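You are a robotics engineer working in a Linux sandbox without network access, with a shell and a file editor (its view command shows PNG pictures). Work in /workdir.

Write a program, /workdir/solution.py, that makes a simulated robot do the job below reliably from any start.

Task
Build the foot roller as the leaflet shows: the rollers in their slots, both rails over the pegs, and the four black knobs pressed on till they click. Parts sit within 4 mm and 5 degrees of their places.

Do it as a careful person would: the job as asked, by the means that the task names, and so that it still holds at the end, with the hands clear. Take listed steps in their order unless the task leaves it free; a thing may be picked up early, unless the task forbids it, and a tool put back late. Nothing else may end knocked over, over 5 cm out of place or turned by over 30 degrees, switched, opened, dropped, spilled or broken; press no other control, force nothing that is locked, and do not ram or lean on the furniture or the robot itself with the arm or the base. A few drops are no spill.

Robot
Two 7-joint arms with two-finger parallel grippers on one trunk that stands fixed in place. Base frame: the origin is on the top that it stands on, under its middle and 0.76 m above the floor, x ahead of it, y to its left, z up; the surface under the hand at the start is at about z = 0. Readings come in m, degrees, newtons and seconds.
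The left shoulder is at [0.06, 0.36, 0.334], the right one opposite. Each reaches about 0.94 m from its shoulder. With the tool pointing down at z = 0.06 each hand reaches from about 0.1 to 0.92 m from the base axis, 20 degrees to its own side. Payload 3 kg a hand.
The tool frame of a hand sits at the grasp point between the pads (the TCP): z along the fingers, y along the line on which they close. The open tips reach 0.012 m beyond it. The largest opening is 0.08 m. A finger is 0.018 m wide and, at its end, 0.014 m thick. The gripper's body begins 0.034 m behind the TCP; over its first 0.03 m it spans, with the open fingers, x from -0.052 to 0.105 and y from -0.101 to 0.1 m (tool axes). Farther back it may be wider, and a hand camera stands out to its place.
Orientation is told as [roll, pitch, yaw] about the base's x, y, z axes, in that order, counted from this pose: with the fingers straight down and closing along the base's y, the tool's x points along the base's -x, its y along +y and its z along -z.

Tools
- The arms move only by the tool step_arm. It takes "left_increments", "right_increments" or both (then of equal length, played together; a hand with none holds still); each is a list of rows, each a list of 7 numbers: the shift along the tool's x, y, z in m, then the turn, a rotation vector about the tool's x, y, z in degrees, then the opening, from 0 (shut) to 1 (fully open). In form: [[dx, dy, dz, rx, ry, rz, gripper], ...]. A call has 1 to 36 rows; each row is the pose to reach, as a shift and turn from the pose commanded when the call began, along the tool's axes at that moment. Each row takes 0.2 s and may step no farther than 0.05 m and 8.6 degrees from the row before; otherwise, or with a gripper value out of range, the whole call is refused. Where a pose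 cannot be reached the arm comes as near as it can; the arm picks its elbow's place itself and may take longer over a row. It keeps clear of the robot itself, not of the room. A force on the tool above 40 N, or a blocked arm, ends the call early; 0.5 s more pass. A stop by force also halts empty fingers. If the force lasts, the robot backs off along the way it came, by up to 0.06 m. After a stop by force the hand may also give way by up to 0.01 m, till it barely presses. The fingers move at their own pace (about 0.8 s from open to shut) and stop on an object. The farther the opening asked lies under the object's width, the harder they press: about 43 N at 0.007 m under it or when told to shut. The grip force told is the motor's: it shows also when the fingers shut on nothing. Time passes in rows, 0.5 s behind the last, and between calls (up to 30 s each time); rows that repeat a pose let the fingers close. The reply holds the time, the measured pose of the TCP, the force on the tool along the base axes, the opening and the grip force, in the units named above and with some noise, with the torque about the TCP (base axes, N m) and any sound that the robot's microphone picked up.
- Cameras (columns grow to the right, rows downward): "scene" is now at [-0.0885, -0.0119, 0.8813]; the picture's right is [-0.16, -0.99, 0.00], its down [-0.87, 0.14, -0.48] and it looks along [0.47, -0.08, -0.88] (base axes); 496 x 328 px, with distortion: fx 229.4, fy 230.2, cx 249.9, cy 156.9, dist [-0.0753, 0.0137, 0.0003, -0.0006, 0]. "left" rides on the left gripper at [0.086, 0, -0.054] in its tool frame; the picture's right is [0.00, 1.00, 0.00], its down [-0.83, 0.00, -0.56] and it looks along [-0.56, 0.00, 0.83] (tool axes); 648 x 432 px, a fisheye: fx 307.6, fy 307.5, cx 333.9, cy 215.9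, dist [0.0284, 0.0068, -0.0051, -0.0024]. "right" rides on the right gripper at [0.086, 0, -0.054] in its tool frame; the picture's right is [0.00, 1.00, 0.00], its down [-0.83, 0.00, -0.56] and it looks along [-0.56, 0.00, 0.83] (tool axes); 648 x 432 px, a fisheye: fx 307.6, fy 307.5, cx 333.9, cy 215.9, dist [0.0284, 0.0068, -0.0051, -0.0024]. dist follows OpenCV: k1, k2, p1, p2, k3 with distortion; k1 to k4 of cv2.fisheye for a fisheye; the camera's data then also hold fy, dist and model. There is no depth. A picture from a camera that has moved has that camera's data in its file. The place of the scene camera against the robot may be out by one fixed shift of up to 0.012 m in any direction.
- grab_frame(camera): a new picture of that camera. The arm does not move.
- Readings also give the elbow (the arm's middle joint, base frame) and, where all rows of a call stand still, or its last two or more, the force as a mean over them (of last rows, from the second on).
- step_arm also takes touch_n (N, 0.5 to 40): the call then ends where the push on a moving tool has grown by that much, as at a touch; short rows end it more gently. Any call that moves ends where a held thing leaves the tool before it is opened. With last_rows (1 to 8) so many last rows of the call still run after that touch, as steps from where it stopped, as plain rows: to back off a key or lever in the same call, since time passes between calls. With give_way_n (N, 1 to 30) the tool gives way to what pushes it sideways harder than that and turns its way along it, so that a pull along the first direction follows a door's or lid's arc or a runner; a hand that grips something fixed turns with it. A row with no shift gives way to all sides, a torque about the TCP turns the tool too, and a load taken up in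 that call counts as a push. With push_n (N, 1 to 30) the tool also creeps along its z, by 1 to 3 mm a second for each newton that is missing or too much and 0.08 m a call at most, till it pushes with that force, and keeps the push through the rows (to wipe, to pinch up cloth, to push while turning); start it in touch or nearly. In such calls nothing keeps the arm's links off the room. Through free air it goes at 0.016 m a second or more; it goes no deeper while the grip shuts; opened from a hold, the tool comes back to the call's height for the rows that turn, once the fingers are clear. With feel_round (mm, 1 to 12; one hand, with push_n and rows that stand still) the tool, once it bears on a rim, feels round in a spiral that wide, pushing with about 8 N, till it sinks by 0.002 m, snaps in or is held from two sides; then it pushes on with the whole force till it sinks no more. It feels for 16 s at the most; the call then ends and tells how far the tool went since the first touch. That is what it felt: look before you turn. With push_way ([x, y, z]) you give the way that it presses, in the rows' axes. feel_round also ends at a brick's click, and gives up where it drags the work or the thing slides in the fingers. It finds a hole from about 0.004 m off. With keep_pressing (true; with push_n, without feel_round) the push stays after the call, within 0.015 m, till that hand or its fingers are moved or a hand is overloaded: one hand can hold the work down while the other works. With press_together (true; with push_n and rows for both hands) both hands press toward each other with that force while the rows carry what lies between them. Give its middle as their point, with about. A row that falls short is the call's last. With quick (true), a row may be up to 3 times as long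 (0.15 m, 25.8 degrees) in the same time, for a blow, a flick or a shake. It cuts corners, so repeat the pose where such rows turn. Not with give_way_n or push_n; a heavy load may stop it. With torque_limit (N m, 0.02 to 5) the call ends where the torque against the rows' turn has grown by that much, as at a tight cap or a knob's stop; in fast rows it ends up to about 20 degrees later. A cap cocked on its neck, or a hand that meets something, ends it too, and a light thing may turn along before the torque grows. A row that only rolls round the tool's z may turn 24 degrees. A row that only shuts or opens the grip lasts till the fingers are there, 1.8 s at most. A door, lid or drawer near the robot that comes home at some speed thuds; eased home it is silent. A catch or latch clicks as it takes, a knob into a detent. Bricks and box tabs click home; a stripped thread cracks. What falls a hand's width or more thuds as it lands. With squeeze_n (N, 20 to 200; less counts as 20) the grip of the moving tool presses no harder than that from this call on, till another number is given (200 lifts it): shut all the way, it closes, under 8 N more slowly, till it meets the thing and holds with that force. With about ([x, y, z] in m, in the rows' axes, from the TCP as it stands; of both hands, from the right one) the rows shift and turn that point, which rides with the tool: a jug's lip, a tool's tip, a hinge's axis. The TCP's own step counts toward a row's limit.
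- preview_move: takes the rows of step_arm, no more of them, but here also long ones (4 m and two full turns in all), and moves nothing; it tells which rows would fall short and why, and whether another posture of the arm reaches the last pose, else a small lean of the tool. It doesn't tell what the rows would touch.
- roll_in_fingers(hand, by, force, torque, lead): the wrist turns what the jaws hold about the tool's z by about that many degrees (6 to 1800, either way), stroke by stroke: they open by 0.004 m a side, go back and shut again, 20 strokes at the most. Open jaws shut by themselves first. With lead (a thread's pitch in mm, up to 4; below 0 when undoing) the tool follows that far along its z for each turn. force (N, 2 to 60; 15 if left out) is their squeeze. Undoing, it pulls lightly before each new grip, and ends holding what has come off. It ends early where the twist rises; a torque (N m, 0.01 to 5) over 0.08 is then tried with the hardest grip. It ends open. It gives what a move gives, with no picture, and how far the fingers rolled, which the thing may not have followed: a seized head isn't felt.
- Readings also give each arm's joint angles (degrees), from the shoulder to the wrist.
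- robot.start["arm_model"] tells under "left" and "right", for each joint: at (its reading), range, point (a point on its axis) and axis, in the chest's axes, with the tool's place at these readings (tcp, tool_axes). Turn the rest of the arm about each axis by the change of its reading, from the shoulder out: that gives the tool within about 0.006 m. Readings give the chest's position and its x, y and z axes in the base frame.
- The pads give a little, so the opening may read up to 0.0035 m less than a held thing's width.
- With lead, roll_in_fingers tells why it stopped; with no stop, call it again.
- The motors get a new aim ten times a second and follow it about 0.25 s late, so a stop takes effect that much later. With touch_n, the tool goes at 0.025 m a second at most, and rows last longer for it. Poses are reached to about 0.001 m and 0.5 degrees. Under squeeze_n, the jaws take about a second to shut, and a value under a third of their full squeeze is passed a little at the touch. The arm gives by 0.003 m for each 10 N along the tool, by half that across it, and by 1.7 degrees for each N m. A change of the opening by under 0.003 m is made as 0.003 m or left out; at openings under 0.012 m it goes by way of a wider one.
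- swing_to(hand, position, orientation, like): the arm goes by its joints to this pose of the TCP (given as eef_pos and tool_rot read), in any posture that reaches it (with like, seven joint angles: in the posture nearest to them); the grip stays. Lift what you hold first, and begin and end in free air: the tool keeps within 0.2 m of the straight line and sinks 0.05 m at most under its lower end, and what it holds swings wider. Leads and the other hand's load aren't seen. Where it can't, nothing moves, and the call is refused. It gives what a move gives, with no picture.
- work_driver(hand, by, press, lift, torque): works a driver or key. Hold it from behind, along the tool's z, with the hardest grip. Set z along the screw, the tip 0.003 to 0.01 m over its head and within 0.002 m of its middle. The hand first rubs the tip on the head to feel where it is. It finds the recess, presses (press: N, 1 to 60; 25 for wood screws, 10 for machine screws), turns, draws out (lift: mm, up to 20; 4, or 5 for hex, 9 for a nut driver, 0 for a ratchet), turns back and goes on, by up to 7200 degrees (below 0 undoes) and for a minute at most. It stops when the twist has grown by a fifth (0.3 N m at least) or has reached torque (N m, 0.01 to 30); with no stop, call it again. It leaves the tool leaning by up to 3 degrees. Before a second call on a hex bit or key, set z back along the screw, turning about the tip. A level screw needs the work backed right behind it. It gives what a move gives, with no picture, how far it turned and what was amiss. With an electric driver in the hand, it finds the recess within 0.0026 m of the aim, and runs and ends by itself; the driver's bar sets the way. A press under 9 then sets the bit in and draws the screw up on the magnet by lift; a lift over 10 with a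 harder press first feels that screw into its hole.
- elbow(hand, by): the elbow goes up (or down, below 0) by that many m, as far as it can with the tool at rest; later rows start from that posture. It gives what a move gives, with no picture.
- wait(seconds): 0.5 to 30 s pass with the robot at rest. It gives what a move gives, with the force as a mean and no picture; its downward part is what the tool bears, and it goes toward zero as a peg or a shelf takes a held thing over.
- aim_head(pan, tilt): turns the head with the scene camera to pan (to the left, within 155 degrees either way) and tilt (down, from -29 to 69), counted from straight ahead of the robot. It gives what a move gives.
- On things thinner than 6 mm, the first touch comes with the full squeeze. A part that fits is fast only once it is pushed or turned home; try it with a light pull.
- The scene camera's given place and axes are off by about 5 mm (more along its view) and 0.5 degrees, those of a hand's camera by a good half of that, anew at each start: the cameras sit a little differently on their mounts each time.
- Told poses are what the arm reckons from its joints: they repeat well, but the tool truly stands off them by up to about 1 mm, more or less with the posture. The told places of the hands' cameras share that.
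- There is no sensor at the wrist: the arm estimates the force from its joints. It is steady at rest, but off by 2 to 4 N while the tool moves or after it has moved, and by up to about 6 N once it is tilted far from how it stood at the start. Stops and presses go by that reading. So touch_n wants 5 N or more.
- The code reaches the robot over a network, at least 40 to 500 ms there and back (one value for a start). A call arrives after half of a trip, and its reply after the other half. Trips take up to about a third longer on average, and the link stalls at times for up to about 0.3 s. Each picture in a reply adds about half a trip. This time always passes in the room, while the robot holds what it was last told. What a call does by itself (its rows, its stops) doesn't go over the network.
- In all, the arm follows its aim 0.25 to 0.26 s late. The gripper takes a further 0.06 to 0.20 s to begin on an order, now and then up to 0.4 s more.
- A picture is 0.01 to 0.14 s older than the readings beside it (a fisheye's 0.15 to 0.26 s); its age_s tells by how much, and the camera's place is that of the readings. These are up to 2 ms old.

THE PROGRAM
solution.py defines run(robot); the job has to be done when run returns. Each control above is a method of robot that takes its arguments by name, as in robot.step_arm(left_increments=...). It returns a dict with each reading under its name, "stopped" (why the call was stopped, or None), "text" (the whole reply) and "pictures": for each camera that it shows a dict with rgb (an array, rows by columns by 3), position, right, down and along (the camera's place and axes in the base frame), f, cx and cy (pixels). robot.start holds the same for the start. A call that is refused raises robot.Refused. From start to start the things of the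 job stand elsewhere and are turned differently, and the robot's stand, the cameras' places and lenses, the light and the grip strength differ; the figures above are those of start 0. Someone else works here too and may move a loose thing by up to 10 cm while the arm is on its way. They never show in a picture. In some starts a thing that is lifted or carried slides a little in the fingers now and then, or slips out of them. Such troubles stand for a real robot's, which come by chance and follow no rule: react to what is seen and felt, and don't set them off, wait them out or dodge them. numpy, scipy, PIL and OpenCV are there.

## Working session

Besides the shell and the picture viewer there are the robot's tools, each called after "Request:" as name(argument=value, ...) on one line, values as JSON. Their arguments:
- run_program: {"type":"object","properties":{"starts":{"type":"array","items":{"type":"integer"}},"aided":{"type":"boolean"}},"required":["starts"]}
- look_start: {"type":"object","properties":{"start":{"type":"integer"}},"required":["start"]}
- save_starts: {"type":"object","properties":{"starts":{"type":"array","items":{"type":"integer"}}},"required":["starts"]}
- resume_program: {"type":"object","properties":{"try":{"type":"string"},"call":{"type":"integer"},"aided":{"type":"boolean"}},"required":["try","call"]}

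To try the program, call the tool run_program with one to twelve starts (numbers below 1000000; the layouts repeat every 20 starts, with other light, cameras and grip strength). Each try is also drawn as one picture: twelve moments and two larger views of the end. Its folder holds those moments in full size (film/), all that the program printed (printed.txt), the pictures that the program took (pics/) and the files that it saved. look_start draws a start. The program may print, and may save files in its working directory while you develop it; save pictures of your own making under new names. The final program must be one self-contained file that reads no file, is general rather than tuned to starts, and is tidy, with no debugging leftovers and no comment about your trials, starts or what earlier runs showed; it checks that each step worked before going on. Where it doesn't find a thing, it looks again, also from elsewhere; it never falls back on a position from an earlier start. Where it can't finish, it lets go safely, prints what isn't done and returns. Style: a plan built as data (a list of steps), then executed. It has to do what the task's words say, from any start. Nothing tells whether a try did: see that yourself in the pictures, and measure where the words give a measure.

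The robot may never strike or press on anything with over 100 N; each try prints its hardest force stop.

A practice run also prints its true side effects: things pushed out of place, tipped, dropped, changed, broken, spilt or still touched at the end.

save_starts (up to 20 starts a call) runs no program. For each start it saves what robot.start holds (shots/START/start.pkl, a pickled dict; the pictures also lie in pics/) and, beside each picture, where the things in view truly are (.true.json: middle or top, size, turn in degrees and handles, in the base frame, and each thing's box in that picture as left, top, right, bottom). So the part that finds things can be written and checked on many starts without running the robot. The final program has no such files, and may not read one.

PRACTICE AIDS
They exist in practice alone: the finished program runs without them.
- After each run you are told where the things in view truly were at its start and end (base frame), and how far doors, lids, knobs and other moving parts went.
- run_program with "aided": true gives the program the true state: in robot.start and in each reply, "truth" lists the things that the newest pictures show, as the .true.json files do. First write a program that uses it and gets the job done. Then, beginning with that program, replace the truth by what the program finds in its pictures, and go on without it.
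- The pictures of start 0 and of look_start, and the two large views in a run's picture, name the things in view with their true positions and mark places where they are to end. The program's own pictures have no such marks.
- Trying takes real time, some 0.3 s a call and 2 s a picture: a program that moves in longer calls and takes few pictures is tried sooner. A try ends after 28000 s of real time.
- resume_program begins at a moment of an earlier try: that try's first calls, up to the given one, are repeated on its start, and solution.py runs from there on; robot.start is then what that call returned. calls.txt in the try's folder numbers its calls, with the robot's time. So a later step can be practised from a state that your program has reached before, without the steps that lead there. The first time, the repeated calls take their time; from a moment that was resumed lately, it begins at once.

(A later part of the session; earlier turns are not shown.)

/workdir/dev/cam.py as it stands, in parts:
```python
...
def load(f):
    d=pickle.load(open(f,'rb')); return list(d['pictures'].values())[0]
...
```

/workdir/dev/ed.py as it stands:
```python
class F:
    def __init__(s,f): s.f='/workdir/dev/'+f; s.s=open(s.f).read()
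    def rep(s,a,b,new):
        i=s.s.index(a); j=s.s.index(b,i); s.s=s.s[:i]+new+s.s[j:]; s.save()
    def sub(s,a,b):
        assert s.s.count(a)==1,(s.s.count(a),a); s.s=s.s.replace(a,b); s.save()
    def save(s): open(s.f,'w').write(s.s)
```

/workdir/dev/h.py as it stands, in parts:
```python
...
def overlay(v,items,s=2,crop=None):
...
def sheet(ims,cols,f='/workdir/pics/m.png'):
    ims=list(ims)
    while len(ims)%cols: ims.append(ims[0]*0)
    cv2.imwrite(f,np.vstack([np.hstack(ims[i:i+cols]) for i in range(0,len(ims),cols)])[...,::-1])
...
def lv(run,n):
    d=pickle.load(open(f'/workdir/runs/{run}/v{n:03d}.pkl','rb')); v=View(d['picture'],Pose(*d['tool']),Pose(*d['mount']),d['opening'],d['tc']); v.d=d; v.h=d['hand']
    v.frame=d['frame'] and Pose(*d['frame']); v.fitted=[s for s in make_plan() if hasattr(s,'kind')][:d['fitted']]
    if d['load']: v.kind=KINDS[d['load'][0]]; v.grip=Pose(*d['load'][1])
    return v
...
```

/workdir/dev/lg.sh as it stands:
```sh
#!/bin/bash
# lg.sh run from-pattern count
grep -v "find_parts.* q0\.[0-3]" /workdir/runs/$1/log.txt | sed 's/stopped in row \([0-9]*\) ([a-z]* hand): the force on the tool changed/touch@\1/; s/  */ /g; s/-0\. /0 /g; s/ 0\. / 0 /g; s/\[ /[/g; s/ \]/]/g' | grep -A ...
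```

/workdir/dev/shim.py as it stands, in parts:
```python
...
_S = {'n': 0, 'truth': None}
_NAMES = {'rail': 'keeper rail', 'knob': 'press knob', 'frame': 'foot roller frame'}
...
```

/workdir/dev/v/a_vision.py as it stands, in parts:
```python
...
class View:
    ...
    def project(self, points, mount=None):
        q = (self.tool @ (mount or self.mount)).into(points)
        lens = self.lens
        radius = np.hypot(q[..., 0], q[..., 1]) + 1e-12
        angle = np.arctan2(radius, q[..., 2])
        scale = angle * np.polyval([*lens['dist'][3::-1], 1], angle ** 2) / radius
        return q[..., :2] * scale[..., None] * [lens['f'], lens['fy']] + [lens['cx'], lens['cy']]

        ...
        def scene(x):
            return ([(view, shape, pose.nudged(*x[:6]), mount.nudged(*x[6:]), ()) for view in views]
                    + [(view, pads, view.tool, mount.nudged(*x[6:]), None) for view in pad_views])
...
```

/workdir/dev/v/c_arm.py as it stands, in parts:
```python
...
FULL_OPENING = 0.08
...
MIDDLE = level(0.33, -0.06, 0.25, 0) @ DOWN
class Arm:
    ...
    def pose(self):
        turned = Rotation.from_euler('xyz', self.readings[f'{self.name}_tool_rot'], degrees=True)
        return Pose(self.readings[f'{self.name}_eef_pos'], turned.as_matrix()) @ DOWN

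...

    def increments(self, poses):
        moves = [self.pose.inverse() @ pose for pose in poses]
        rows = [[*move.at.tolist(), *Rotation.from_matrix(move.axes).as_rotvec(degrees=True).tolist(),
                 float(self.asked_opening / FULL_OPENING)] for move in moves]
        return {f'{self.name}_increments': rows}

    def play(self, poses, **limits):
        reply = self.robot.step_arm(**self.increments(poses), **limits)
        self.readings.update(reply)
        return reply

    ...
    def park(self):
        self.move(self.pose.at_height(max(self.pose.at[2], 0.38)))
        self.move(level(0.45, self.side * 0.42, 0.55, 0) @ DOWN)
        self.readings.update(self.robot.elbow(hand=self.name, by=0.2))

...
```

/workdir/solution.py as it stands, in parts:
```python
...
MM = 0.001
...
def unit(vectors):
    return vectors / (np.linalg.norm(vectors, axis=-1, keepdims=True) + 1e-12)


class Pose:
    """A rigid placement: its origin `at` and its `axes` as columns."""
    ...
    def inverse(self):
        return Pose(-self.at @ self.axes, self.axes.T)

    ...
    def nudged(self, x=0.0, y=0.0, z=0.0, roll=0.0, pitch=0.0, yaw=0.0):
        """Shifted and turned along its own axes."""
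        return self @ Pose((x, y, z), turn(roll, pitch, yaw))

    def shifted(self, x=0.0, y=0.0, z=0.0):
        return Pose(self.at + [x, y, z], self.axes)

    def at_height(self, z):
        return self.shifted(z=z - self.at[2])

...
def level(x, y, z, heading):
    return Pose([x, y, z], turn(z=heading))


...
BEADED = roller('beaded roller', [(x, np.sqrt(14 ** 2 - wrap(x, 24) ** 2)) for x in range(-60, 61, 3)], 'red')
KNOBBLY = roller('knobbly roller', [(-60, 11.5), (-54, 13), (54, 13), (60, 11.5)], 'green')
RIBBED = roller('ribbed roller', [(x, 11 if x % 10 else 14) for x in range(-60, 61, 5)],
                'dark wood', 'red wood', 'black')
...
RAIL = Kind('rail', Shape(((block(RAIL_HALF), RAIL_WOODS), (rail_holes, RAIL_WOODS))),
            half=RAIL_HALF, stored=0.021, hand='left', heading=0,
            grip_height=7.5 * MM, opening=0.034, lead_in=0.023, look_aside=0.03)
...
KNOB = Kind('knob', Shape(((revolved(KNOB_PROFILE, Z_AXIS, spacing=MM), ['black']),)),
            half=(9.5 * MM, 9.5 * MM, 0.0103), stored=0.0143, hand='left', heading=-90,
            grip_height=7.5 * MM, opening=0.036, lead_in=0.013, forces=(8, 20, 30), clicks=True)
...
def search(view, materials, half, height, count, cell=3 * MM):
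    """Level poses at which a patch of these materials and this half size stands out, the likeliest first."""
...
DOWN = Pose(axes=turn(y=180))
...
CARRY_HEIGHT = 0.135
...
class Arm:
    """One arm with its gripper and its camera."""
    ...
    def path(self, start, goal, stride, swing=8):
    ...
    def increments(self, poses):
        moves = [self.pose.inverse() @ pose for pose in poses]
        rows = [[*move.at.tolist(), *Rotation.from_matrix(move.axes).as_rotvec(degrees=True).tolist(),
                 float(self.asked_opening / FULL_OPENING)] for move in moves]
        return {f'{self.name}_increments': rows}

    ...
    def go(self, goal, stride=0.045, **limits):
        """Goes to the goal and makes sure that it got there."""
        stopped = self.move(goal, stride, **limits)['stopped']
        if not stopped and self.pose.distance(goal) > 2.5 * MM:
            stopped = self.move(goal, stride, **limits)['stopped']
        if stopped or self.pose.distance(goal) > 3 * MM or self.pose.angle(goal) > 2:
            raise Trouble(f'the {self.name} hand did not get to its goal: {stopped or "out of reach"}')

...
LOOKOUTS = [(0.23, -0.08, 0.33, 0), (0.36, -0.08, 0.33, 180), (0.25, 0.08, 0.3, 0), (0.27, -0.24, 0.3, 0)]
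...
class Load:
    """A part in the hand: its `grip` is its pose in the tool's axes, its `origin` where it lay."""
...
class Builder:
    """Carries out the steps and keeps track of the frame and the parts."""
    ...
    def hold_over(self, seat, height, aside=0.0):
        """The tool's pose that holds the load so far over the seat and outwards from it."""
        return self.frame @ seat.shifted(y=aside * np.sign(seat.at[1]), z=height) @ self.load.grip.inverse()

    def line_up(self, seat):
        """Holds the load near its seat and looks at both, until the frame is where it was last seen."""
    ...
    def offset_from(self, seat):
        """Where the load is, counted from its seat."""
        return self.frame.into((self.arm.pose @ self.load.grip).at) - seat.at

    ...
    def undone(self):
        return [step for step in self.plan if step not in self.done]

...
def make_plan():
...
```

```bash
cd /workdir/dev; cat kin.py | head -60; cat lay.py | head -30; python - <<'E'
import json,glob
for s in range(20):
    T=json.load(open(glob.glob(f'/workdir/shots/{s}/pics/*scene.true.json')[0])); T=T['things'] if isinstance(T,dict) else T
    k=sorted((round(t['centre'][0],3),round(t['centre'][1],3)) for t in T if t['name']=='press knob')
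    f=[(t['centre'][:2],t['yaw']) for t in T if 'frame' in t['name']]
    o=[(t['name'],t['centre'],t['size']) for t in T if t['centre'][1]<-0.42]
    print(s,k[0] if k else None,k[-1] if k else None,f,o)
E
```

```text
import numpy as np,pickle,json
from scipy.spatial.transform import Rotation as Rot
from scipy.optimize import least_squares
from base import rpy2R
S=pickle.load(open('../shots/0/start.pkl','rb')); AM=S['arm_model']
def fk(h,q):
    m=AM[h]; R=np.eye(3); t=np.zeros(3); pts=[]
    for i in range(7):
        p=np.array(m['point'][i]); a=np.array(m['axis'][i]); a=a/np.linalg.norm(a)
        pts.append(R@p+t+[0,0,0.334])
        Ri=Rot.from_rotvec(a*np.radians(q[i]-m['at'][i])).as_matrix()
        t=t+R@(p-Ri@p); R=R@Ri
    return R@np.array(m['tcp'])+t+[0,0,0.334],R@np.array(m['tool_axes']).T,np.array(pts)
def ik(h,p,R,q0,w=0):
    lo,hi=np.array(AM[h]['range']).T
    def f(q):
        pp,RR,_=fk(h,q); return np.r_[(pp-p)*1000,Rot.from_matrix(RR@R.T).as_rotvec(degrees=True)*3,w*(q-q0)]
    r=least_squares(f,np.clip(q0,lo+2.1,hi-2.1),bounds=(lo+2,hi-2),max_nfev=60); return r.x,np.linalg.norm(r.fun[:6])
if __name__=='__main__':
    for s in range(20):
        K={tuple(t['centre']) for c in ['scene','left','right'] for t in json.load(open(f'../shots/{s}/pics/000_{c}.true.json'))['things'] if t['name']=='press knob'}
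        print(s,' '.join('(%.3f,%.3f R%.2f L%.2f)'%(k[0],k[1],np.hypot(k[0]-.06,k[1]+.36),np.hypot(k[0]-.06,k[1]-.36)) for k in sorted(K)))
    rng=np.random.default_rng(0); lo,hi=np.array(AM['right']['range']).T
    np.set_printoptions(precision=2,suppress=True,linewidth=200)
    for p in ([0.21,-0.32,0.022],[0.25,-0.413,0.022]):
        print(p); out=[]
        for k in range(60):
            q,e=ik('right',np.array(p),rpy2R([0,0,170]),rng.uniform(lo,hi))
            if e<0.5: out.append((q,fk('right',q)[2]))
        for q,P in sorted(out,key=lambda o:o[1][3][1])[::2]: print(q.round(0),'elbow',P[3],'wrist',P[4])
import json,numpy as np
for s in range(20):
    T={}
    for c in ['scene','left','right']:
        for t in json.load(open(f'../shots/{s}/pics/000_{c}.true.json'))['things']: T[(t['name'],tuple(t.get('centre',t.get('top',[]))))]=t
    K=sorted(k[1] for k in T if k[0]=='press knob')
    B=[t for k,t in T.items() if k[0] not in ('press knob','keeper rail','foot roller frame','foot roller leaflet') and 'roller' not in k[0]]
    print(s,len(K),' '.join('(%.3f,%.3f R%.2f L%.2f)'%(k[0],k[1],np.hypot(k[0]-.06,k[1]+.36),np.hypot(k[0]-.06,k[1]-.36)) for k in K[:2]),[(b['name'][-11:],b['centre'],b.get('size'),b.get('axis')) for b in B])Traceback (most recent call last):
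  File "<stdin>", line 6, in <module>
KeyError: 'size'
```

```bash
cd /workdir/dev; python lay.py | cut -c1-260; cp ../solution.py sol_012.py; cat v/[a-y]_*.py > ../solution.py; cat >> ../solution.py <<'E'

def run(robot):
    np.set_printoptions(precision=2, suppress=True, linewidth=200)
    rd = dict(robot.start)
    print({k: rd[k] for k in rd if 'joint' in k or 'eef' in k or 'elbow' in k or 'rot' in k})
    a = Arm.__new__(Arm); a.robot, a.name, a.readings, a.side, a.shoulder, a.asked_opening = robot, 'right', rd, -1, np.array([0.06, -0.36]), 0.036
    def pv(x, y, z, h, lean=0):
        goal = level(x, y, z, h) @ (Pose((0, 0, 0.0075)) @ DOWN).nudged(pitch=-lean)
        poses = [*a.path(a.pose, goal.at_height(CARRY_HEIGHT), 0.2, 45), goal]
        r = robot.preview_move(**a.increments(poses))
        print(x, y, h, lean, '->', r['text'][:420].replace('\n', ' | '))
    for h in (-90, -60, -120, 180, 0, 90): pv(0.43, -0.413, 0.014, h)
    for h in (0, 180): pv(0.389, -0.208, 0.0645, h)
    for h in (-90, -45, 0, 180, 90): pv(0.25, -0.413, 0.014, h)
E
```

```text
0 4 (0.242,-0.309 R0.19 L0.69) (0.302,-0.313 R0.25 L0.72) [(' left latch', [0.287, -0.427, 0.119], None, [-1.0, -0.02, 0.0])]
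1 4 (0.278,-0.302 R0.23 L0.70) (0.338,-0.306 R0.28 L0.72) [(' left latch', [0.337, -0.427, 0.119], None, [-1.0, -0.02, 0.0])]
2 4 (0.302,-0.322 R0.24 L0.72) (0.362,-0.318 R0.30 L0.74) [(' left latch', [0.337, -0.427, 0.119], None, [-1.0, -0.02, 0.0])]
3 4 (0.250,-0.313 R0.20 L0.70) (0.310,-0.313 R0.25 L0.72) [(' left latch', [0.287, -0.427, 0.119], None, [-1.0, -0.02, 0.0])]
4 4 (0.307,-0.373 R0.25 L0.77) (0.367,-0.370 R0.31 L0.79) [(' left latch', [0.337, -0.477, 0.119], None, [-1.0, -0.02, 0.0])]
5 4 (0.236,-0.316 R0.18 L0.70) (0.296,-0.317 R0.24 L0.72) [(' left latch', [0.287, -0.427, 0.119], None, [-1.0, -0.02, 0.0])]
6 4 (0.213,-0.322 R0.16 L0.70) (0.273,-0.320 R0.22 L0.71) [('arry handle', [0.487, -0.59, 0.018], None, [0.03, 1.0, 0.0]), ('box lid', [0.5, -0.59, 0.007], [0.336, 0.212, 0.013], None)]
7 4 (0.206,-0.315 R0.15 L0.69) (0.266,-0.316 R0.21 L0.71) [(' left latch', [0.237, -0.427, 0.119], None, [-1.0, -0.02, 0.0]), ('arry handle', [0.487, -0.59, 0.018], None, [0.04, 1.0, 0.0])]
8 4 (0.250,-0.313 R0.20 L0.70) (0.310,-0.313 R0.25 L0.72) [(' left latch', [0.287, -0.427, 0.119], None, [-1.0, -0.02, 0.0])]
9 4 (0.250,-0.313 R0.20 L0.70) (0.310,-0.313 R0.25 L0.72) [(' left latch', [0.287, -0.427, 0.119], None, [-1.0, -0.02, 0.0])]
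10 4 (0.250,-0.313 R0.20 L0.70) (0.310,-0.313 R0.25 L0.72) [(' left latch', [0.287, -0.427, 0.119], None, [-1.0, -0.02, 0.0])]
11 4 (0.267,-0.402 R0.21 L0.79) (0.326,-0.392 R0.27 L0.80) [(' left latch', [0.337, -0.477, 0.119], None, [-1.0, -0.02, 0.0])]
12 4 (0.250,-0.313 R0.20 L0.70) (0.310,-0.313 R0.25 L0.72) [(' left latch', [0.287, -0.427, 0.119], None, [-1.0, -0.02, 0.0]), ('arry handle', [0.537, -0.59, 0.018], None, [0.03, 1.0, 0.0]), ('box lid', [0.55, -0.59, 0.007], [0.336, 0.212, 0.013], None)]
13 4 (0.240,-0.320 R0.18 L0.70) (0.300,-0.317 R0.24 L0.72) [(' left latch', [0.287, -0.427, 0.119], None, [-1.0, -0.02, 0.0])]
14 4 (0.211,-0.322 R0.16 L0.70) (0.271,-0.319 R0.21 L0.71) [(' left latch', [0.237, -0.427, 0.119], None, [-1.0, -0.02, 0.0])]
15 4 (0.270,-0.363 R0.21 L0.75) (0.329,-0.359 R0.27 L0.77) [(' left latch', [0.337, -0.477, 0.119], None, [-1.0, -0.02, 0.0])]
16 4 (0.250,-0.413 R0.20 L0.80) (0.310,-0.413 R0.26 L0.81) [(' left latch', [0.287, -0.527, 0.119], None, [-1.0, -0.02, 0.0])]
17 4 (0.252,-0.362 R0.19 L0.75) (0.312,-0.365 R0.25 L0.77) [(' left latch', [0.337, -0.477, 0.119], None, [-1.0, -0.02, 0.0]), ('storage box', [0.34, -0.65, 0.08], [0.326, 0.202, 0.16], None)]
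18 4 (0.264,-0.315 R0.21 L0.71) (0.324,-0.314 R0.27 L0.72) [(' left latch', [0.287, -0.427, 0.119], None, [-1.0, -0.02, 0.0])]
19 4 (0.288,-0.313 R0.23 L0.71) (0.348,-0.310 R0.29 L0.73) [(' left latch', [0.337, -0.427, 0.119], None, [-1.0, -0.02, 0.0])]
```

Request:
resume_program(try="012_start76", call=360)

```text
start 76: the program ran to its end; ended at 428 s after 13 calls; force stops 0; side effects: none; picture: runs/013_start76/film.png
truly, at the start (base frame, m): foot roller frame middle [0.309, -0.128, 0.034], turned -96.0 degrees; ribbed roller middle [0.311, 0.114, 0.021], turned 4.0 degrees; knobbly roller middle [0.217, 0.107, 0.021], turned 4.0 degrees; beaded roller middle [0.264, 0.11, 0.021], turned 4.0 degrees; beaded roller middle [0.405, 0.121, 0.021], turned 4.0 degrees; knobbly roller middle [0.453, 0.125, 0.021], turned -176.0 degrees; ribbed roller middle [0.36, 0.118, 0.021], turned -176.0 degrees; keeper rail middle [0.34, -0.296, 0.021], turned -90.0 degrees; keeper rail middle [0.34, -0.35, 0.021], turned -90.0 degrees; press knob middle [0.25, -0.413, 0.014], turned -90.0 degrees; press knob middle [0.31, -0.413, 0.014], turned -90.0 degrees; press knob middle [0.37, -0.413, 0.014], turned -90.0 degrees; press knob middle [0.43, -0.413, 0.014], turned -90.0 degrees; table box left latch middle [0.287, -0.527, 0.119], turned to 148.0 degrees (shut 0.0, open 150.0); foot roller leaflet middle [0.665, -0.153, 0.133], turned -90.0 degrees; right foot roller parts tray middle [0.34, -0.353, 0.008], turned -90.0 degrees
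truly, at the end (base frame, m): foot roller frame middle [0.307, -0.128, 0.034], turned -95.0 degrees; ribbed roller middle [0.197, -0.118, 0.038], turned -5.0 degrees; knobbly roller middle [0.241, -0.123, 0.038], turned 175.0 degrees; beaded roller middle [0.285, -0.126, 0.038], turned 175.0 degrees; beaded roller middle [0.329, -0.132, 0.038], turned -5.0 degrees; knobbly roller middle [0.372, -0.135, 0.038], turned -5.0 degrees; ribbed roller middle [0.416, -0.138, 0.038], turned 174.0 degrees; keeper rail middle [0.3, -0.2, 0.049], turned -96.0 degrees; keeper rail middle [0.313, -0.056, 0.049], turned -95.0 degrees; press knob middle [0.25, -0.413, 0.014], turned -90.0 degrees; press knob middle [0.213, -0.192, 0.065], turned 175.0 degrees; press knob middle [0.226, -0.048, 0.065], turned 175.0 degrees; press knob middle [0.43, -0.413, 0.014], turned -90.0 degrees; left foot roller parts tray middle [0.335, 0.116, 0.013], turned -86.0 degrees; right foot roller parts tray middle [0.34, -0.353, 0.008], turned -90.0 degrees; foot roller leaflet middle [0.665, -0.153, 0.133], turned -90.0 degrees
truly, parts that move: table box left latch turns from 0 (shut) to 150 (open) degrees: 148 at the start, 148 to 148 on the way, 148 at the end
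{'left_eef_pos': [0.4502, 0.4192, 0.5497], 'left_tool_rot': [-0.2, -0.3, -0.2], 'left_joint angles': [-33.3, -29.3, 17.3, 114.1, 8.7, 93.8, -17.6], 'left_elbow': [0.002, 0.2918, 0.6479], 'right_eef_pos': [0.2255, -0.048, 0.135], 'right_tool_rot': [0.1, -0.2, 174.7], 'right_joint angles': [-6.6, -29.2, 79.6, 160.7, 52.4, 37.5, -149.1], 'right_elbow': [-0.0711, -0.2631, 0.617], "right joints allow a turn about the tool's z of": [250.0, -80.0]}
0.43 -0.413 -90 0 -> right hand would fall short: row 5, 6, 7 (row 5: joint 7 at its end (1 is at the shoulder); short by 0.011 m and 50.0 degrees; another posture of the arm reaches the last pose)
0.43 -0.413 -60 0 -> right hand would fall short: row 5, 6, 7 (row 5: joint 2, 7 at its end (1 is at the shoulder); short by 0.016 m and 74.0 degrees; another posture of the arm reaches the last pose)
0.43 -0.413 -120 0 -> right hand would fall short: row 5, 6, 7 (row 5: the arm would meet the robot's body; short by 0.012 m and 63.0 degrees; another posture of the arm reaches the last pose)
0.43 -0.413 180 0 -> every row is in reach
0.43 -0.413 0 0 -> every row is in reach
0.43 -0.413 90 0 -> every row is in reach
0.389 -0.208 0 0 -> every row is in reach
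0.389 -0.208 180 0 -> every row is in reach
0.25 -0.413 -90 0 -> right hand would fall short: row 3, 4, 5, 6, 7 (row 3: joint 4 at its end (1 is at the shoulder); short by 0.062 m and 44.0 degrees; no clear posture reaches the last pose from here; it does with the tool turned by [0.0, 15.0, 0.0] degrees about the base axes)
0.25 -0.413 -45 0 -> right hand would fall short: row 2, 3, 4, 5, 6 (row 2: joint 4 at its end (1 is at the shoulder); short by 0.025 m and 14.0 degrees; another posture of the arm reaches the last pose)
0.25 -0.413 0 0 -> right hand would fall short: row 2, 3, 4, 5 (row 2: joint 4 at its end (1 is at the shoulder); short by 0.062 m and 29.0 degrees; no clear posture reaches the last pose from here; it does with the tool turned by [-11.0, 11.0, 0.0] degrees about the base axes)
0.25 -0.413 180 0 -> right hand would fall short: row 1, 2, 3 (row 1: joint 4 at its end (1 is at the shoulder); short by 0.064 m and 1.0 degrees; another posture of the arm reaches the last pose)
0.25 -0.413 90 0 -> right hand would fall short: row 1, 2, 3 (row 1: joint 4 at its end (1 is at the shoulder); short by 0.067 m and 15.0 degrees; another posture of the arm reaches the last pose)
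```

```bash
cd /workdir/dev; python - <<'E'
from ed import F
f=F('v/c_arm.py')
f.rep("    def increments(self, poses):","    def play(", '''    def increments(self, poses):
        """Rows for these poses; a turn that grows past half a circle goes on in the same sense."""
        rows, turned = [], np.zeros(3)
        for move in (self.pose.inverse() @ pose for pose in poses):
            short = Rotation.from_matrix(move.axes).as_rotvec(degrees=True)
            turned = min(short, short - 360 * unit(short), key=lambda other: np.linalg.norm(other - turned))
            rows.append([*move.at.tolist(), *turned.tolist(), float(self.asked_opening / FULL_OPENING)])
        return {f'{self.name}_increments': rows}

''')
E
cat v/[a-y]_*.py > ../solution.py; cat >> ../solution.py <<'E'

def run(robot):
    import re
    np.set_printoptions(precision=2, suppress=True, linewidth=200)
    rd = dict(robot.start)
    def mk(n):
        a = Arm.__new__(Arm); a.robot, a.name, a.readings, a.side, a.asked_opening = robot, n, rd, 1 if n == 'left' else -1, 0.036
        a.shoulder = np.array([0.06, 0.36 * a.side]); return a
    def pv(a, x, y, z, h, lean=0):
        goal = level(x, y, z, h) @ (Pose((0, 0, 0.0075)) @ DOWN).nudged(pitch=-lean)
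        poses = [*a.path(a.pose, goal.at_height(CARRY_HEIGHT), 0.2, 45), goal]
        t = robot.preview_move(**a.increments(poses))['text']
        if 'every row' in t: return 'OK'
        m = re.search(r'\(row \d+: (.*?)[(;]', t); s = re.search(r'short by ([\d.]+)', t)
        return (m.group(1).replace('joint ', 'j').replace(' at its end ', '').replace("the arm would meet the robot's body", 'body')[:14] if m else t[:40]) + ':%d' % (1000 * float(s.group(1)) if s else -1) + ('*' if 'another' in t else '')
    R, L = mk('right'), mk('left')
    print(pv(R, 0.43, -0.413, 0.014, -90))
    def table(a):
        print(a.name, rd[a.name + '_joint angles'])
        for h in (-165, -150, -135, -120, -105, -90, -75, -60, -45):
            print(h, '  '.join('%-14s' % pv(a, 0.25, -0.413, 0.014, h, l) for l in (0, 8, 14, 20, 25)))
    R.move(MIDDLE.at_height(0.36)); table(R)
    R.park(); L.move(MIDDLE.at_height(0.36)); table(L)
E
```

```text
(no output)
```

Request:
resume_program(try="012_start76", call=360)

```text
start 76: the program ran to its end; ended at 448 s after 97 calls; force stops 0; side effects: none; picture: runs/014_start76/film.png
truly, at the start (base frame, m): foot roller frame middle [0.309, -0.128, 0.034], turned -96.0 degrees; ribbed roller middle [0.311, 0.114, 0.021], turned 4.0 degrees; knobbly roller middle [0.217, 0.107, 0.021], turned 4.0 degrees; beaded roller middle [0.264, 0.11, 0.021], turned 4.0 degrees; beaded roller middle [0.405, 0.121, 0.021], turned 4.0 degrees; knobbly roller middle [0.453, 0.125, 0.021], turned -176.0 degrees; ribbed roller middle [0.36, 0.118, 0.021], turned -176.0 degrees; keeper rail middle [0.34, -0.296, 0.021], turned -90.0 degrees; keeper rail middle [0.34, -0.35, 0.021], turned -90.0 degrees; press knob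 middle [0.25, -0.413, 0.014], turned -90.0 degrees; press knob middle [0.31, -0.413, 0.014], turned -90.0 degrees; press knob middle [0.37, -0.413, 0.014], turned -90.0 degrees; press knob middle [0.43, -0.413, 0.014], turned -90.0 degrees; table box left latch middle [0.287, -0.527, 0.119], turned to 148.0 degrees (shut 0.0, open 150.0); foot roller leaflet middle [0.665, -0.153, 0.133], turned -90.0 degrees; right foot roller parts tray middle [0.34, -0.353, 0.008], turned -90.0 degrees
truly, at the end (base frame, m): foot roller frame middle [0.307, -0.128, 0.034], turned -95.0 degrees; ribbed roller middle [0.197, -0.118, 0.038], turned -5.0 degrees; knobbly roller middle [0.241, -0.123, 0.038], turned 175.0 degrees; beaded roller middle [0.285, -0.126, 0.038], turned 175.0 degrees; beaded roller middle [0.329, -0.132, 0.038], turned -5.0 degrees; knobbly roller middle [0.372, -0.135, 0.038], turned -5.0 degrees; ribbed roller middle [0.416, -0.138, 0.038], turned 174.0 degrees; keeper rail middle [0.3, -0.2, 0.049], turned -96.0 degrees; keeper rail middle [0.313, -0.056, 0.049], turned -95.0 degrees; press knob middle [0.25, -0.413, 0.014], turned -90.0 degrees; press knob middle [0.213, -0.192, 0.065], turned 175.0 degrees; press knob middle [0.226, -0.048, 0.065], turned 175.0 degrees; press knob middle [0.43, -0.413, 0.014], turned -90.0 degrees; left foot roller parts tray middle [0.335, 0.116, 0.013], turned -86.0 degrees; foot roller leaflet middle [0.665, -0.153, 0.133], turned -90.0 degrees
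truly, parts that move: table box left latch turns from 0 (shut) to 150 (open) degrees: 148 at the start, 148 to 148 on the way, 148 at the end
OK
right [-31.8, -65.8, 58.4, 136.6, 51.3, 92.1, 3.8]
-165 j2, 4:75*       body:70*        body:50*        body:14*        j4, 7:34*     
-150 j2, 4:54*       j2, 4:42*       j2, 4:29*       body:10*        body:101*     
-135 j2, 4:54*       j2, 4:46*       j2, 4:41*       j2, 4:28*       j2, 4:17*     
-120 j2, 4:20        j2, 4:19        j2, 4:17*       j2, 4:50*       j2, 4:45*     
-105 j2, 4:20        j2, 4:23        j2, 4:26        j2, 4:28        j2, 4:29      
-90 j2, 4:20        j2, 4:29        j2, 4:34        j2, 4:37        j2, 4:42      
-75 j2, 4:20*       j2, 4:32*       j2, 4:41        j2, 4:47        j2, 4:53      
-60 j2, 4:19*       j2, 4:35*       j2, 4:45*       j2, 4:54        j2, 4:60      
-45 j2, 4:19*       j2, 4:37        j2, 4:49        j2, 4:60        j2, 4:67      
left [-25.8, -38.3, 70.3, 122.9, 37.1, 75.5, 29.1]
-165 the arm would :100  the arm would :71*  OK              OK              OK            
-150 the arm would :104  the arm would :73*  the arm would :20*  OK              OK            
-135 the arm would :104  the arm would :80*  the arm would :34*  OK              OK            
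-120 the arm would :103  the arm would :76  the arm would :54*  OK              OK            
-105 the arm would :104  the arm would :91  the arm would :65  the arm would :27  body:98       
-90 the arm would :107  the arm would :95  the arm would :80  the arm would :33  body:104      
-75 the arm would :107*  the arm would :104*  the arm would :90  the arm would :68  body:97       
-60 the arm would :107*  the arm would :107*  the arm would :102  the arm would :92  the arm would :59
-45 the arm would :107*  the arm would :114  the arm would :112  the arm would :107  the arm would :102
```

```bash
cd /workdir/dev; ./lg.sh 012_start55 "STEP the knob at +88, -72" 16 190; echo; ./lg.sh 012_start60 "STEP the knob at -88, -72" 24 190 | grep -v spot_parts; grep -n "feel_round" -l *.py ../runs/*/*.py 2>/dev/null; ls ../runs/012_start55 | grep -v "^v[0-9]"
```

```text
STEP the knob at +88, -72 mm on the frame t 434.6
 t440 l at [451.8 420.3 550.] off [1.8 0.3 0] F [-1.7, -1.0, -1.4] op 36.0 
 grip right h-90 lean 0 seat h-0 [-8.5, -41.4, 47.9, 139.6, 30.7, 73.6, 21.7]
 v61 sharpen knob q1.00 at [389.3 -353.6 14.4] h-90.0 d [-1.6 -1.9 0.1] [0 0. -0.] err [0.3 0.4 0.4] 0.0
 v62 sharpen knob q1.00 at [389.2 -353.3 15.] h-90.0 d [-0.3 -0.1 0.6] [0 0. -0.] err [0.2 0.7 1.] 0.0
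 t455 r {'touch_n': 10} at [389.6 -353.7 22.1] off [0.4 -0.4 -0.4] F [0.0, 2.7, 5.3] op 34.7 
 t457 r at [389.6 -353.8 22.1] off [0 -0.1 0] F [-0.2, 2.7, 5.1] op 18.0 
 v63 measure_grip knob q0.96 at [447.4 -145.1 101.5] h-2.2 d [0.1 -0.1 -0.2] [0 0 0.] err [-0.6 -0.1 0.5] 0.0
 v63 track_frame frame q0.69 at [361.8 -68.5 0.3] h-2.7 d [-1. -0.4 0.3] [0.1 -0.1 -0.3] err [-0.2 0.5 0.3] 0.3
 t470 r {'touch_n': 8} at [447.7 -144.3 85.1] off [0.3 0.1 20.4] F [0.3, 2.4, -0.1] op 18.0 touch@4 
 t472 r {'touch_n': 20} at [448.1 -143.8 83.7] off [0.4 0.5 22.6] F [0.4, 2.2, 0.4] op 18.0 touch@6 
 t475 r {'touch_n': 30} at [447.3 -145.3 77.9] off [-0.8 -1.5 19.8] F [-1.7, -0.2, 3.6] op 17.7 stopped in row 12 (right hand): the force on the tool change 
 v64 measure_grip knob q0.76 at [448.1 -145.6 70.7] h-2.7 d [1.1 -0.1 0.1] [0 0 0.] err [0.1 0.4 -0.3] 0.0
lower False knob [1.8 -0.9 5.9]
 v65 measure_grip knob q0.89 at [446.5 -144.5 102.9] h-2.7 d [0 0 -0.] [0 0 -0.] err [0.5 0.5 -0.1] 0.0
 v65 track_frame frame q0.72 at [363. -74.1 0.3] h-5.1 d [1.4 -5.5 0.3] [0 0 -2.4] err [0 0.9 0.3] -0.1
 v66 measure_grip knob q0.82 at [443.7 -153.6 102.8] h-5.3 d [-0.2 0 0.1] [0 0 -0.] err [0.7 0.4 -0.2] 0.0

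STEP the knob at -88, -72 mm on the frame t 309.4
 v54 spot_frame frame q0.93 at [320.1 -34.3 0.3] h-4.3 d [3.4 -3. 0.3] [0 -0.1 1.] err [-0.9 0.7 0.3] -0.3
 grip left h-105 lean 8 seat h-0 [-2.7, -33.1, 57.8, 135.5, 30.3, 66.9, 37.7]
 v55 sharpen knob q1.00 at [241.6 -309. 14.3] h-105.0 d [0.6 0.9 0.5] [0 0 -0.] err [-0.4 0 0.3] 0.0
 v56 sharpen knob q0.96 at [241.8 -308.1 16.] h-105.0 d [-0.9 0 1.8] [0 0 -0.] err [-0.2 0.9 2.] 0.0
 t326 l {'touch_n': 10} at [242.5 -308.4 24.2] off [0.7 -0.3 0.7] F [0.5, 2.2, 2.0] op 34.1 
 t327 l at [242.5 -308.4 24.3] off [0. 0 0.1] F [0.5, 2.3, 2.0] op 17.8 
 v57 measure_grip knob q0.81 at [226.4 -99.5 102.4] h-4.2 d [0.2 -0.1 -0.3] [0 0 0.] err [-1.6 -0.5 0.4] 0.0
 v57 track_frame frame q0.85 at [320.7 -34.5 1.] h-4.3 d [0.6 -0.1 1.] [0 0 -0.] err [-0.3 0.5 1.] -0.3
 t338 l {'touch_n': 8} at [228.7 -100. 86.8] off [0.6 -0.3 20.1] F [1.7, 2.4, 1.6] op 17.8 touch@4 
 t340 l {'touch_n': 20} at [230.8 -100.4 83.7] off [2.1 -0.4 20.6] F [1.2, 1.3, 1.2] op 17.6 touch@9 
 t343 l {'touch_n': 30} at [230. -99.7 78.8] off [-0.8 0.7 18.7] F [-1.6, 3.0, 3.8] op 17.6 touch@11 
 v58 measure_grip knob q0.64 at [235.3 -100. 70.7] h-4.2 d [5.1 0.1 0.4] [0 0. -0.] err [4.3 0 -1.3] 0.0
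lower False knob [7.7 0.2 5.1]
 v59 measure_grip knob q0.71 at [228. -98.9 103.2] h-4.6 d [0.9 0 -0.2] [0. 0 0.] err [5. 0.1 -1.8] 0.0
 v59 track_frame frame q0.81 at [321.3 -35.2 1.] h-3.8 d [0.7 -0.6 1.] [0 0 0.5] err [0.3 0.8 1.] 0.2
 t351 l {'touch_n': 8} at [223.6 -100.6 87.] off [0.3 -0.3 20.5] F [0.6, 1.7, 2.6] op 17.6 touch@4 
 t353 l {'touch_n': 20} at [223.5 -100.8 86.9] off [-0.1 -0.2 24.] F [0.7, 1.1, 2.1] op 17.6 touch@7 
aided2.py
../runs/006_start11/solution.py
../runs/006_start16/solution.py
../runs/006_start4/solution.py
../runs/006_start7/solution.py
calls.txt
film
film.png
log.txt
pics
printed.txt
solution.py
```

```bash
cd /workdir/dev; grep -n -B8 -A8 "feel_round" aided2.py | cut -c1-200; grep -h -i "feel\|felt\|spiral" ../runs/006_*/printed.txt | cut -c1-330 | head -12; awk '$2>466 && $2<476' ../runs/012_start55/calls.txt;  awk '$2>334 && $2<344' ../runs/012_start60/calls.txt
```

```text
111-        b.last=robot.step_arm(**{h+'_increments':[[0,0,0,0,0,0,b.g[h]]]*n},**kw); b.show(h); snd()
112-    for k,T in enumerate(sorted(things(S,'keeper rail'),key=lambda t:-t['centre'][1])):
113-        v=[0.072,-0.072][k]; name='keeper rail'
114-        ok=pick(h,k,name,T,f'ra{k}',lambda T:T['yaw']%180-90,0.005,0.034)
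115-        b.move(h,fr(0,v+0.03*np.sign(v),0.11),[0,0,A()],hold=1); snd(); r=see(h,f'ra{k}_side'); d=held(r,name,h,f'ra{k}')
116-        if b.last[h+'_opening']<0.008: print('LOST'); b.move(h,fr(0,0,0.15),[0,0,A()],g=0.08,hold=1); see(h,f'ra{k}_lost'); continue
117-        b.move(h,fr(0,v,0.077)-d,[0,0,A()],hold=1); snd()
118-        b.move(h,fr(0,v,0.046)-d,[0,0,A()],step=0.004,touch_n=8); snd()
119:        if k==0: still(h,push_n=12,feel_round=3)
120-        else: still(h,n=15,push_n=12,give_way_n=4)
121-        p,_=b.pose(h)
122-        b.move(h,p,[0,0,A()],g=0.028,hold=2); snd()
123-        b.move(h,fr(0,v,0.13),[0,0,A()],step=0.02,hold=1); snd(); r=see(h,f'ra{k}_after'); held(r,name,h,'after')
124-    b.move(h,fr(0,0,0.18),[0,0,A()-90],g=0.08,hold=1); see(h,'rails_done')
125-    b.move(h,[0.4,0.2,0.3],[0,0,0]); b.move(h,PARK[h],[0,0,0])
126-    h='right'; name='press knob'
127-    FL=[15,15,0,160,150,0,-40]; NO=[40,5,0,150,0,25,-30]
--
134-        ok=pick(h,k,name,T,f'kn{k}',lambda T:ya,0.008,0.04)
135-        P=fr(u,v,0.11); 
136-        if k==0: yp=-90
137-        else: yp=A()+90*np.sign(v)*1 if v>0 else A()+0; swing(h,[0.35,-0.15,0.18],yp,NO)
138-        b.move(h,P,[0,0,yp],hold=1); snd(); r=see(h,f'kn{k}_side'); d=held(r,name,h,f'kn{k}')
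139-        if b.last[h+'_opening']<0.008: print('LOST'); b.move(h,fr(0,0,0.15),[0,0,yp],g=0.08,hold=1); see(h,f'kn{k}_lost'); continue
140-        b.move(h,fr(u,v,0.082)-d,[0,0,yp],hold=1); snd()
141-        b.move(h,fr(u,v,0.062)-d,[0,0,yp],step=0.004,touch_n=8); snd()
142:        still(h,push_n=30,feel_round=3)
143-        p,_=b.pose(h)
144-        b.move(h,p,[0,0,yp],g=0.03,hold=2); snd()
145-        b.move(h,fr(u,v,0.14),[0,0,yp],step=0.02,hold=1); snd()
146-    b.move(h,fr(0,0,0.18),[0,0,A()+90],g=0.08,hold=1); see(h,'all_done')
147-    b.move(h,[0.4,-0.3,0.3],[0,0,0]); b.move(h,PARK[h],[0,0,0])
273 467.1 s step_arm
274 468.3 s step_arm
275 469.9 s step_arm
276 471.9 s step_arm
277 475.1 s step_arm
278 475.4 s grab_frame
234 334.1 s grab_frame
235 335.8 s step_arm
236 336.8 s step_arm
237 338.2 s step_arm
238 340.5 s step_arm
239 343.4 s step_arm
240 343.4 s grab_frame
```

```bash
cd /workdir/dev; cat > res.py <<'E'

# ---- resume harness (development only)
import glob as _gl
def restore(robot, runname, n, hand=None):
    D = {int(f[-7:-4]): f for f in _gl.glob(f'/workdir/runs/{runname}/v*.pkl')}
    d = _pk.load(open(D[n], 'rb')); rd = dict(robot.start)
    B = Builder.__new__(Builder); _S['B'] = B; _S['n'] = 500
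    B.robot, B.plan = robot, make_plan(); B.places = [s for s in B.plan if isinstance(s, Place)]
    B.arms = {}
    for name in ('left', 'right'):
        a = Arm.__new__(Arm); a.robot, a.name, a.readings, a.side = robot, name, rd, 1 if name == 'left' else -1
        a.shoulder = np.array([0.06, 0.36 * a.side]); a.asked_opening = rd[name + '_opening']
        for k in range(n, 0, -1):
            e = _pk.load(open(D[k], 'rb'))
            if e['hand'] == name: a.mount, a.table_colour = Pose(*e['mount']), e['tc']; break
        B.arms[name] = a
    B.arm = B.arms[hand or d['hand']]; B.frame = Pose(*d['frame']); B.load = None
    if d['load']:
        kind = {k.name: k for k in (BEADED, KNOBBLY, RIBBED, RAIL, KNOB)}[d['load'][0]]
        B.load = Load(kind, Pose(*d['load'][1]), level(0.35, -0.33, kind.stored, -90)); B.arm.asked_opening = 0
    last = B.places[d['fitted']] if d['fitted'] < len(B.places) else B.plan[-1]
    B.done = B.plan[:B.plan.index(last)]; B.tried, B.sighted, B.lookouts = [], {}, deque(LOOKOUTS)
    return B
def tru(B, name):
    r = B.robot.grab_frame(camera=B.arm.name); T = r['truth']; T = T['things'] if isinstance(T, dict) else T
    t = min((t for t in T if t['name'] == _NAMES.get(name, name)), key=lambda t: np.linalg.norm(t['centre'] - B.arm.pose.at)); return t
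E
cat > x1.py <<'E'
def run(robot):
    B = restore(robot, '012_start55', 63); arm = B.arm; seat = B.undone[0].seat
    arm.go(B.hold_over(seat, 0.03), 0.01); B.line_up(seat)
    for dx, dy in ((0, 0), (0, 2.5), (2.5, 0), (-2.5, 0), (0, -2.5)):
        print('=== offset', dx, dy)
        B.line_up(seat)
        for h in (8, 3): arm.go(B.hold_over(seat.shifted(dx * MM, dy * MM), (13 + h) * MM), 0.01)
        r = arm.move(arm.pose.shifted(z=-0.010), 2 * MM, touch_n=6); print('touch', B.offset_from(seat) * 1000)
        if r['stopped']:
            r = robot.step_arm(**arm.increments([arm.pose] * 4), push_n=5, feel_round=3); arm.readings.update(r)
            print('feel t', r['t'], B.offset_from(seat) * 1000, r['stopped'], [l for l in r['text'].split('\n') if not l.startswith(('t:', 'left_', 'right_', 'chest', 'head')) and 'joints allow' not in l])
            if 'snap' in r['text']: return
        arm.go(arm.pose.shifted(z=0.02), 0.005)
    B.line_up(seat)
E
cat v/[a-y]_*.py shim.py res.py x1.py > ../solution.py
```

```text
(no output)
```

Request:
resume_program(try="012_start55", call=274, aided=true)

```text
start 55: the program ran to its end; ended at 567 s after 54 calls; force stops 0; side effects: roller knob is still touched; picture: runs/015_start55/film.png
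truly, at the start (base frame, m): foot roller frame middle [0.361, -0.069, 0.034], turned -93.0 degrees; ribbed roller middle [0.368, 0.163, 0.021], turned -1.0 degrees; knobbly roller middle [0.274, 0.165, 0.021], turned -1.0 degrees; beaded roller middle [0.321, 0.164, 0.021], turned -1.0 degrees; beaded roller middle [0.462, 0.162, 0.021], turned -1.0 degrees; knobbly roller middle [0.511, 0.161, 0.021], turned 179.0 degrees; ribbed roller middle [0.417, 0.162, 0.021], turned 179.0 degrees; keeper rail middle [0.35, -0.24, 0.021], turned -86.0 degrees; keeper rail middle [0.355, -0.294, 0.021], turned -86.0 degrees; press knob middle [0.27, -0.363, 0.014], turned -86.0 degrees; press knob middle [0.329, -0.359, 0.014], turned -86.0 degrees; press knob middle [0.389, -0.354, 0.014], turned -86.0 degrees; press knob middle [0.449, -0.35, 0.014], turned -86.0 degrees; table box left latch middle [0.337, -0.477, 0.119], turned to 148.0 degrees (shut 0.0, open 150.0); foot roller leaflet middle [0.683, -0.071, 0.133], turned -91.0 degrees; right foot roller parts tray middle [0.355, -0.297, 0.008], turned -86.0 degrees
truly, at the end (base frame, m): foot roller frame middle [0.362, -0.068, 0.034], turned -92.0 degrees; ribbed roller middle [0.253, -0.064, 0.038], turned -2.0 degrees; knobbly roller middle [0.297, -0.065, 0.038], turned 177.0 degrees; beaded roller middle [0.34, -0.069, 0.038], turned -3.0 degrees; beaded roller middle [0.385, -0.07, 0.038], turned -2.0 degrees; knobbly roller middle [0.428, -0.072, 0.038], turned -2.0 degrees; ribbed roller middle [0.472, -0.073, 0.038], turned 178.0 degrees; keeper rail middle [0.359, -0.14, 0.049], turned -92.0 degrees; keeper rail middle [0.365, 0.003, 0.049], turned -92.0 degrees; press knob middle [0.271, -0.137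, 0.065], turned 3.0 degrees; press knob middle [0.277, 0.007, 0.065], turned 2.0 degrees; press knob middle [0.448, -0.144, 0.103], turned 3.0 degrees; press knob middle [0.449, -0.35, 0.014], turned -86.0 degrees; right foot roller parts tray middle [0.355, -0.297, 0.008], turned -86.0 degrees; foot roller leaflet middle [0.683, -0.071, 0.133], turned -91.0 degrees; left foot roller parts tray middle [0.392, 0.163, 0.013], turned -91.0 degrees
truly, parts that move: table box left latch turns from 0 (shut) to 150 (open) degrees: 148 at the start, 148 to 148 on the way, 148 at the end

   v504 track_frame frame q0.68 at [361.8 -68.4   0.5] h-2.5 d [ 0.3 -0.   0.5] [ 0.1 -0.   0.1] err [0.8 0.6 0.5] 0.5
   t517 r {'touch_n': 6} at [ 448.7 -144.1   84.9] off [0. 0. 7.] F [0.2, 1.1, 3.0] op 18.0 stopped in row 3 (right hand): the force on the tool changed 
touch [ 2.1  0.1 12.5]
feel t 522.7 [-1.1 -0.5  1.3] stopped in row 4 (right hand): it sank and bears again, or is held from two sides; the commanded pose is now the measured one ['the right tool went since the first touch: [-0.0031, -0.0004, -0.0113]', 'stopped in row 4 (right hand): it sank and bears again, or is held from two sides; the commanded pose is now the measured one']
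=== offset -2.5 0
   v505 measure_grip knob q0.92 at [ 446.  -144.7  102.6] h-2.8 d [-0.  -0.   0.1] [-0.  0. -0.] err [-1.   0.3 -0.4] 0.0
   v505 track_frame frame q0.75 at [361.6 -68.4   0.2] h-2.7 d [-0.2  0.   0.2] [ 0.1  0.  -0.1] err [-0.4  0.6  0.2] 0.3
   t535 r {'touch_n': 6} at [ 444.8 -144.2   83.9] off [ 0.4 -0.1  5.9] F [-0.4, 3.2, -0.3] op 18.0 stopped in row 5 (right hand): the force on the tool changed 
touch [-1.5  0.  12. ]
feel t 542.1 [ 0.5 -0.3  1.7] stopped in row 4 (right hand): it sank and bears again, or is held from two sides; the commanded pose is now the measured one ['the right tool went since the first touch: [0.0023, -0.0004, 0.0]', 'stopped in row 4 (right hand): it sank and bears again, or is held from two sides; the commanded pose is now the measured one']
=== offset 0 -2.5
   v506 measure_grip knob q0.92 at [ 446.  -144.4  102.3] h-2.7 d [ 0.1 -0.   0. ] [-0.  0.  0.] err [ 0.  -0.4  0.3] 0.0
   v506 track_frame frame q0.71 at [362.7 -68.3   0.4] h-2.4 d [1.1 0.1 0.4] [-0.  -0.1  0.2] err [-0.3  0.7  0.4] -0.4
   t554 r {'touch_n': 6} at [ 446.9 -145.3   82.3] off [0.5 0.3 3.4] F [0.0, 1.6, -0.2] op 18.0 stopped in row 6 (right hand): the force on the tool changed 
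touch [-0.4 -1.5  9.8]
feel t 560.6 [-0.6  0.   0.8] stopped in row 4 (right hand): it sank and bears again, or is held from two sides; the commanded pose is now the measured one ['the right tool went since the first touch: [-0.0004, 0.0007, 0.0001]', 'stopped in row 4 (right hand): it sank and bears again, or is held from two sides; the commanded pose is now the measured one']
   v507 measure_grip knob q0.90 at [ 447.7 -143.6  103.7] h-2.6 d [-0.   0.   0.1] [-0.  0.  0.] err [-0.3  0.4  0.7] 0.0
   v507 track_frame frame q0.74 at [362.2 -67.8   0.3] h-2.5 d [-0.5  0.5  0.3] [-0.1 -0.  -0. ] err [0.2 0.2 0.3] -0.5
```

```bash
cd /workdir; grep -v "measure_grip" runs/015_start55/printed.txt | sed 's/stopped in row [0-9]* (right hand)://g; s/the commanded pose is now the measured one//g; s/  */ /g' | cut -c1-230 | head -24
```

```text
 v501 track_frame frame q0.70 at [361.6 -68.3 0.3] h-2.7 d [-1.2 -0.3 0.3] [ 0.1 -0.1 -0.4] err [-0.4 0.7 0.3] 0.3
=== offset 0 0
 v502 track_frame frame q0.76 at [361.7 -68.7 0.5] h-2.6 d [ 0.1 -0.3 0.5] [0.1 0. 0.1] err [-0.3 0.3 0.5] 0.4
 t484 r {'touch_n': 6} at [ 447.3 -144.9 85.1] off [ 1.1 -0.2 6.7] F [0.0, 1.8, 2.2] op 18.0 the force on the tool changed 
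touch [ 0.8 -0.2 12.8]
feel t 488.2 [-1.1 0.1 1.4] it sank and bears again, or is held from two sides; ['the right tool went since the first touch: [-0.0008, 0.0, -0.0096]', ' it sank and bears again, or is held from two sides; ']
=== offset 0 2.5
 v503 track_frame frame q0.70 at [361.5 -68.3 0.5] h-2.7 d [-0.2 0.3 0.5] [ 0.1 -0.1 -0. ] err [-0.5 0.7 0.5] 0.3
 t500 r {'touch_n': 6} at [ 446.2 -141.9 85.1] off [-0.2 -0.4 6.2] F [1.1, 3.0, 2.7] op 18.0 the force on the tool changed 
touch [-0.1 2.4 12.6]
feel t 505.4 [-1.1 -0.5 1. ] it sank and bears again, or is held from two sides; ['the right tool went since the first touch: [-0.0011, -0.0029, -0.0115]', ' it sank and bears again, or is held from two sides; ']
=== offset 2.5 0
 v504 track_frame frame q0.68 at [361.8 -68.4 0.5] h-2.5 d [ 0.3 -0. 0.5] [ 0.1 -0. 0.1] err [0.8 0.6 0.5] 0.5
 t517 r {'touch_n': 6} at [ 448.7 -144.1 84.9] off [0. 0. 7.] F [0.2, 1.1, 3.0] op 18.0 the force on the tool changed 
touch [ 2.1 0.1 12.5]
feel t 522.7 [-1.1 -0.5 1.3] it sank and bears again, or is held from two sides; ['the right tool went since the first touch: [-0.0031, -0.0004, -0.0113]', ' it sank and bears again, or is held from two sides; ']
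=== offset -2.5 0
 v505 track_frame frame q0.75 at [361.6 -68.4 0.2] h-2.7 d [-0.2 0. 0.2] [ 0.1 0. -0.1] err [-0.4 0.6 0.2] 0.3
 t535 r {'touch_n': 6} at [ 444.8 -144.2 83.9] off [ 0.4 -0.1 5.9] F [-0.4, 3.2, -0.3] op 18.0 the force on the tool changed 
touch [-1.5 0. 12. ]
feel t 542.1 [ 0.5 -0.3 1.7] it sank and bears again, or is held from two sides; ['the right tool went since the first touch: [0.0023, -0.0004, 0.0]', ' it sank and bears again, or is held from two sides; ']
=== offset 0 -2.5
 v506 track_frame frame q0.71 at [362.7 -68.3 0.4] h-2.4 d [1.1 0.1 0.4] [-0. -0.1 0.2] err [-0.3 0.7 0.4] -0.4
 t554 r {'touch_n': 6} at [ 446.9 -145.3 82.3] off [0.5 0.3 3.4] F [0.0, 1.6, -0.2] op 18.0 the force on the tool changed 
```

```bash
cd /workdir/dev; grep -h "spot_parts knob" ../runs/012_*/log.txt | sed 's/[][]/ /g' | awk '{q=substr($4,2); e=sqrt($(NF-3)^2+$(NF-2)^2); if (e>30) bad[int(q*10)]++; else good[int(q*20)]++} END{for(k in bad) print "bad", k/10, bad[k]; for(k in good) print "good", k/20, good[k]}' | sort; cat > t33.py <<'E'
from h import *
ims=[]
for n in (55,56):
    v=lv('012_start76',n); p=level(0.2638,0.3707,0.0085,0)
    im=overlay(v,[(KNOB.shape,p,())],s=1); px=v.project(p.at); print(px)
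    cv2.circle(im,(int(647-px[0]),int(431-px[1])),18,(255,0,0),1); ims.append(im)
sheet(ims,2)
E
OMP_NUM_THREADS=1 python t33.py
```

```text
bad 0 12
bad 0.2 14
bad 0.3 22
bad 0.4 26
bad 0.5 16
bad 0.6 5
bad 0.7 4
good 0 24
good 0.5 1
good 0.8 2
good 0.9 3
good 0.95 15
good 1 95
[602.4 148.3]
[595.1 124.9]
```

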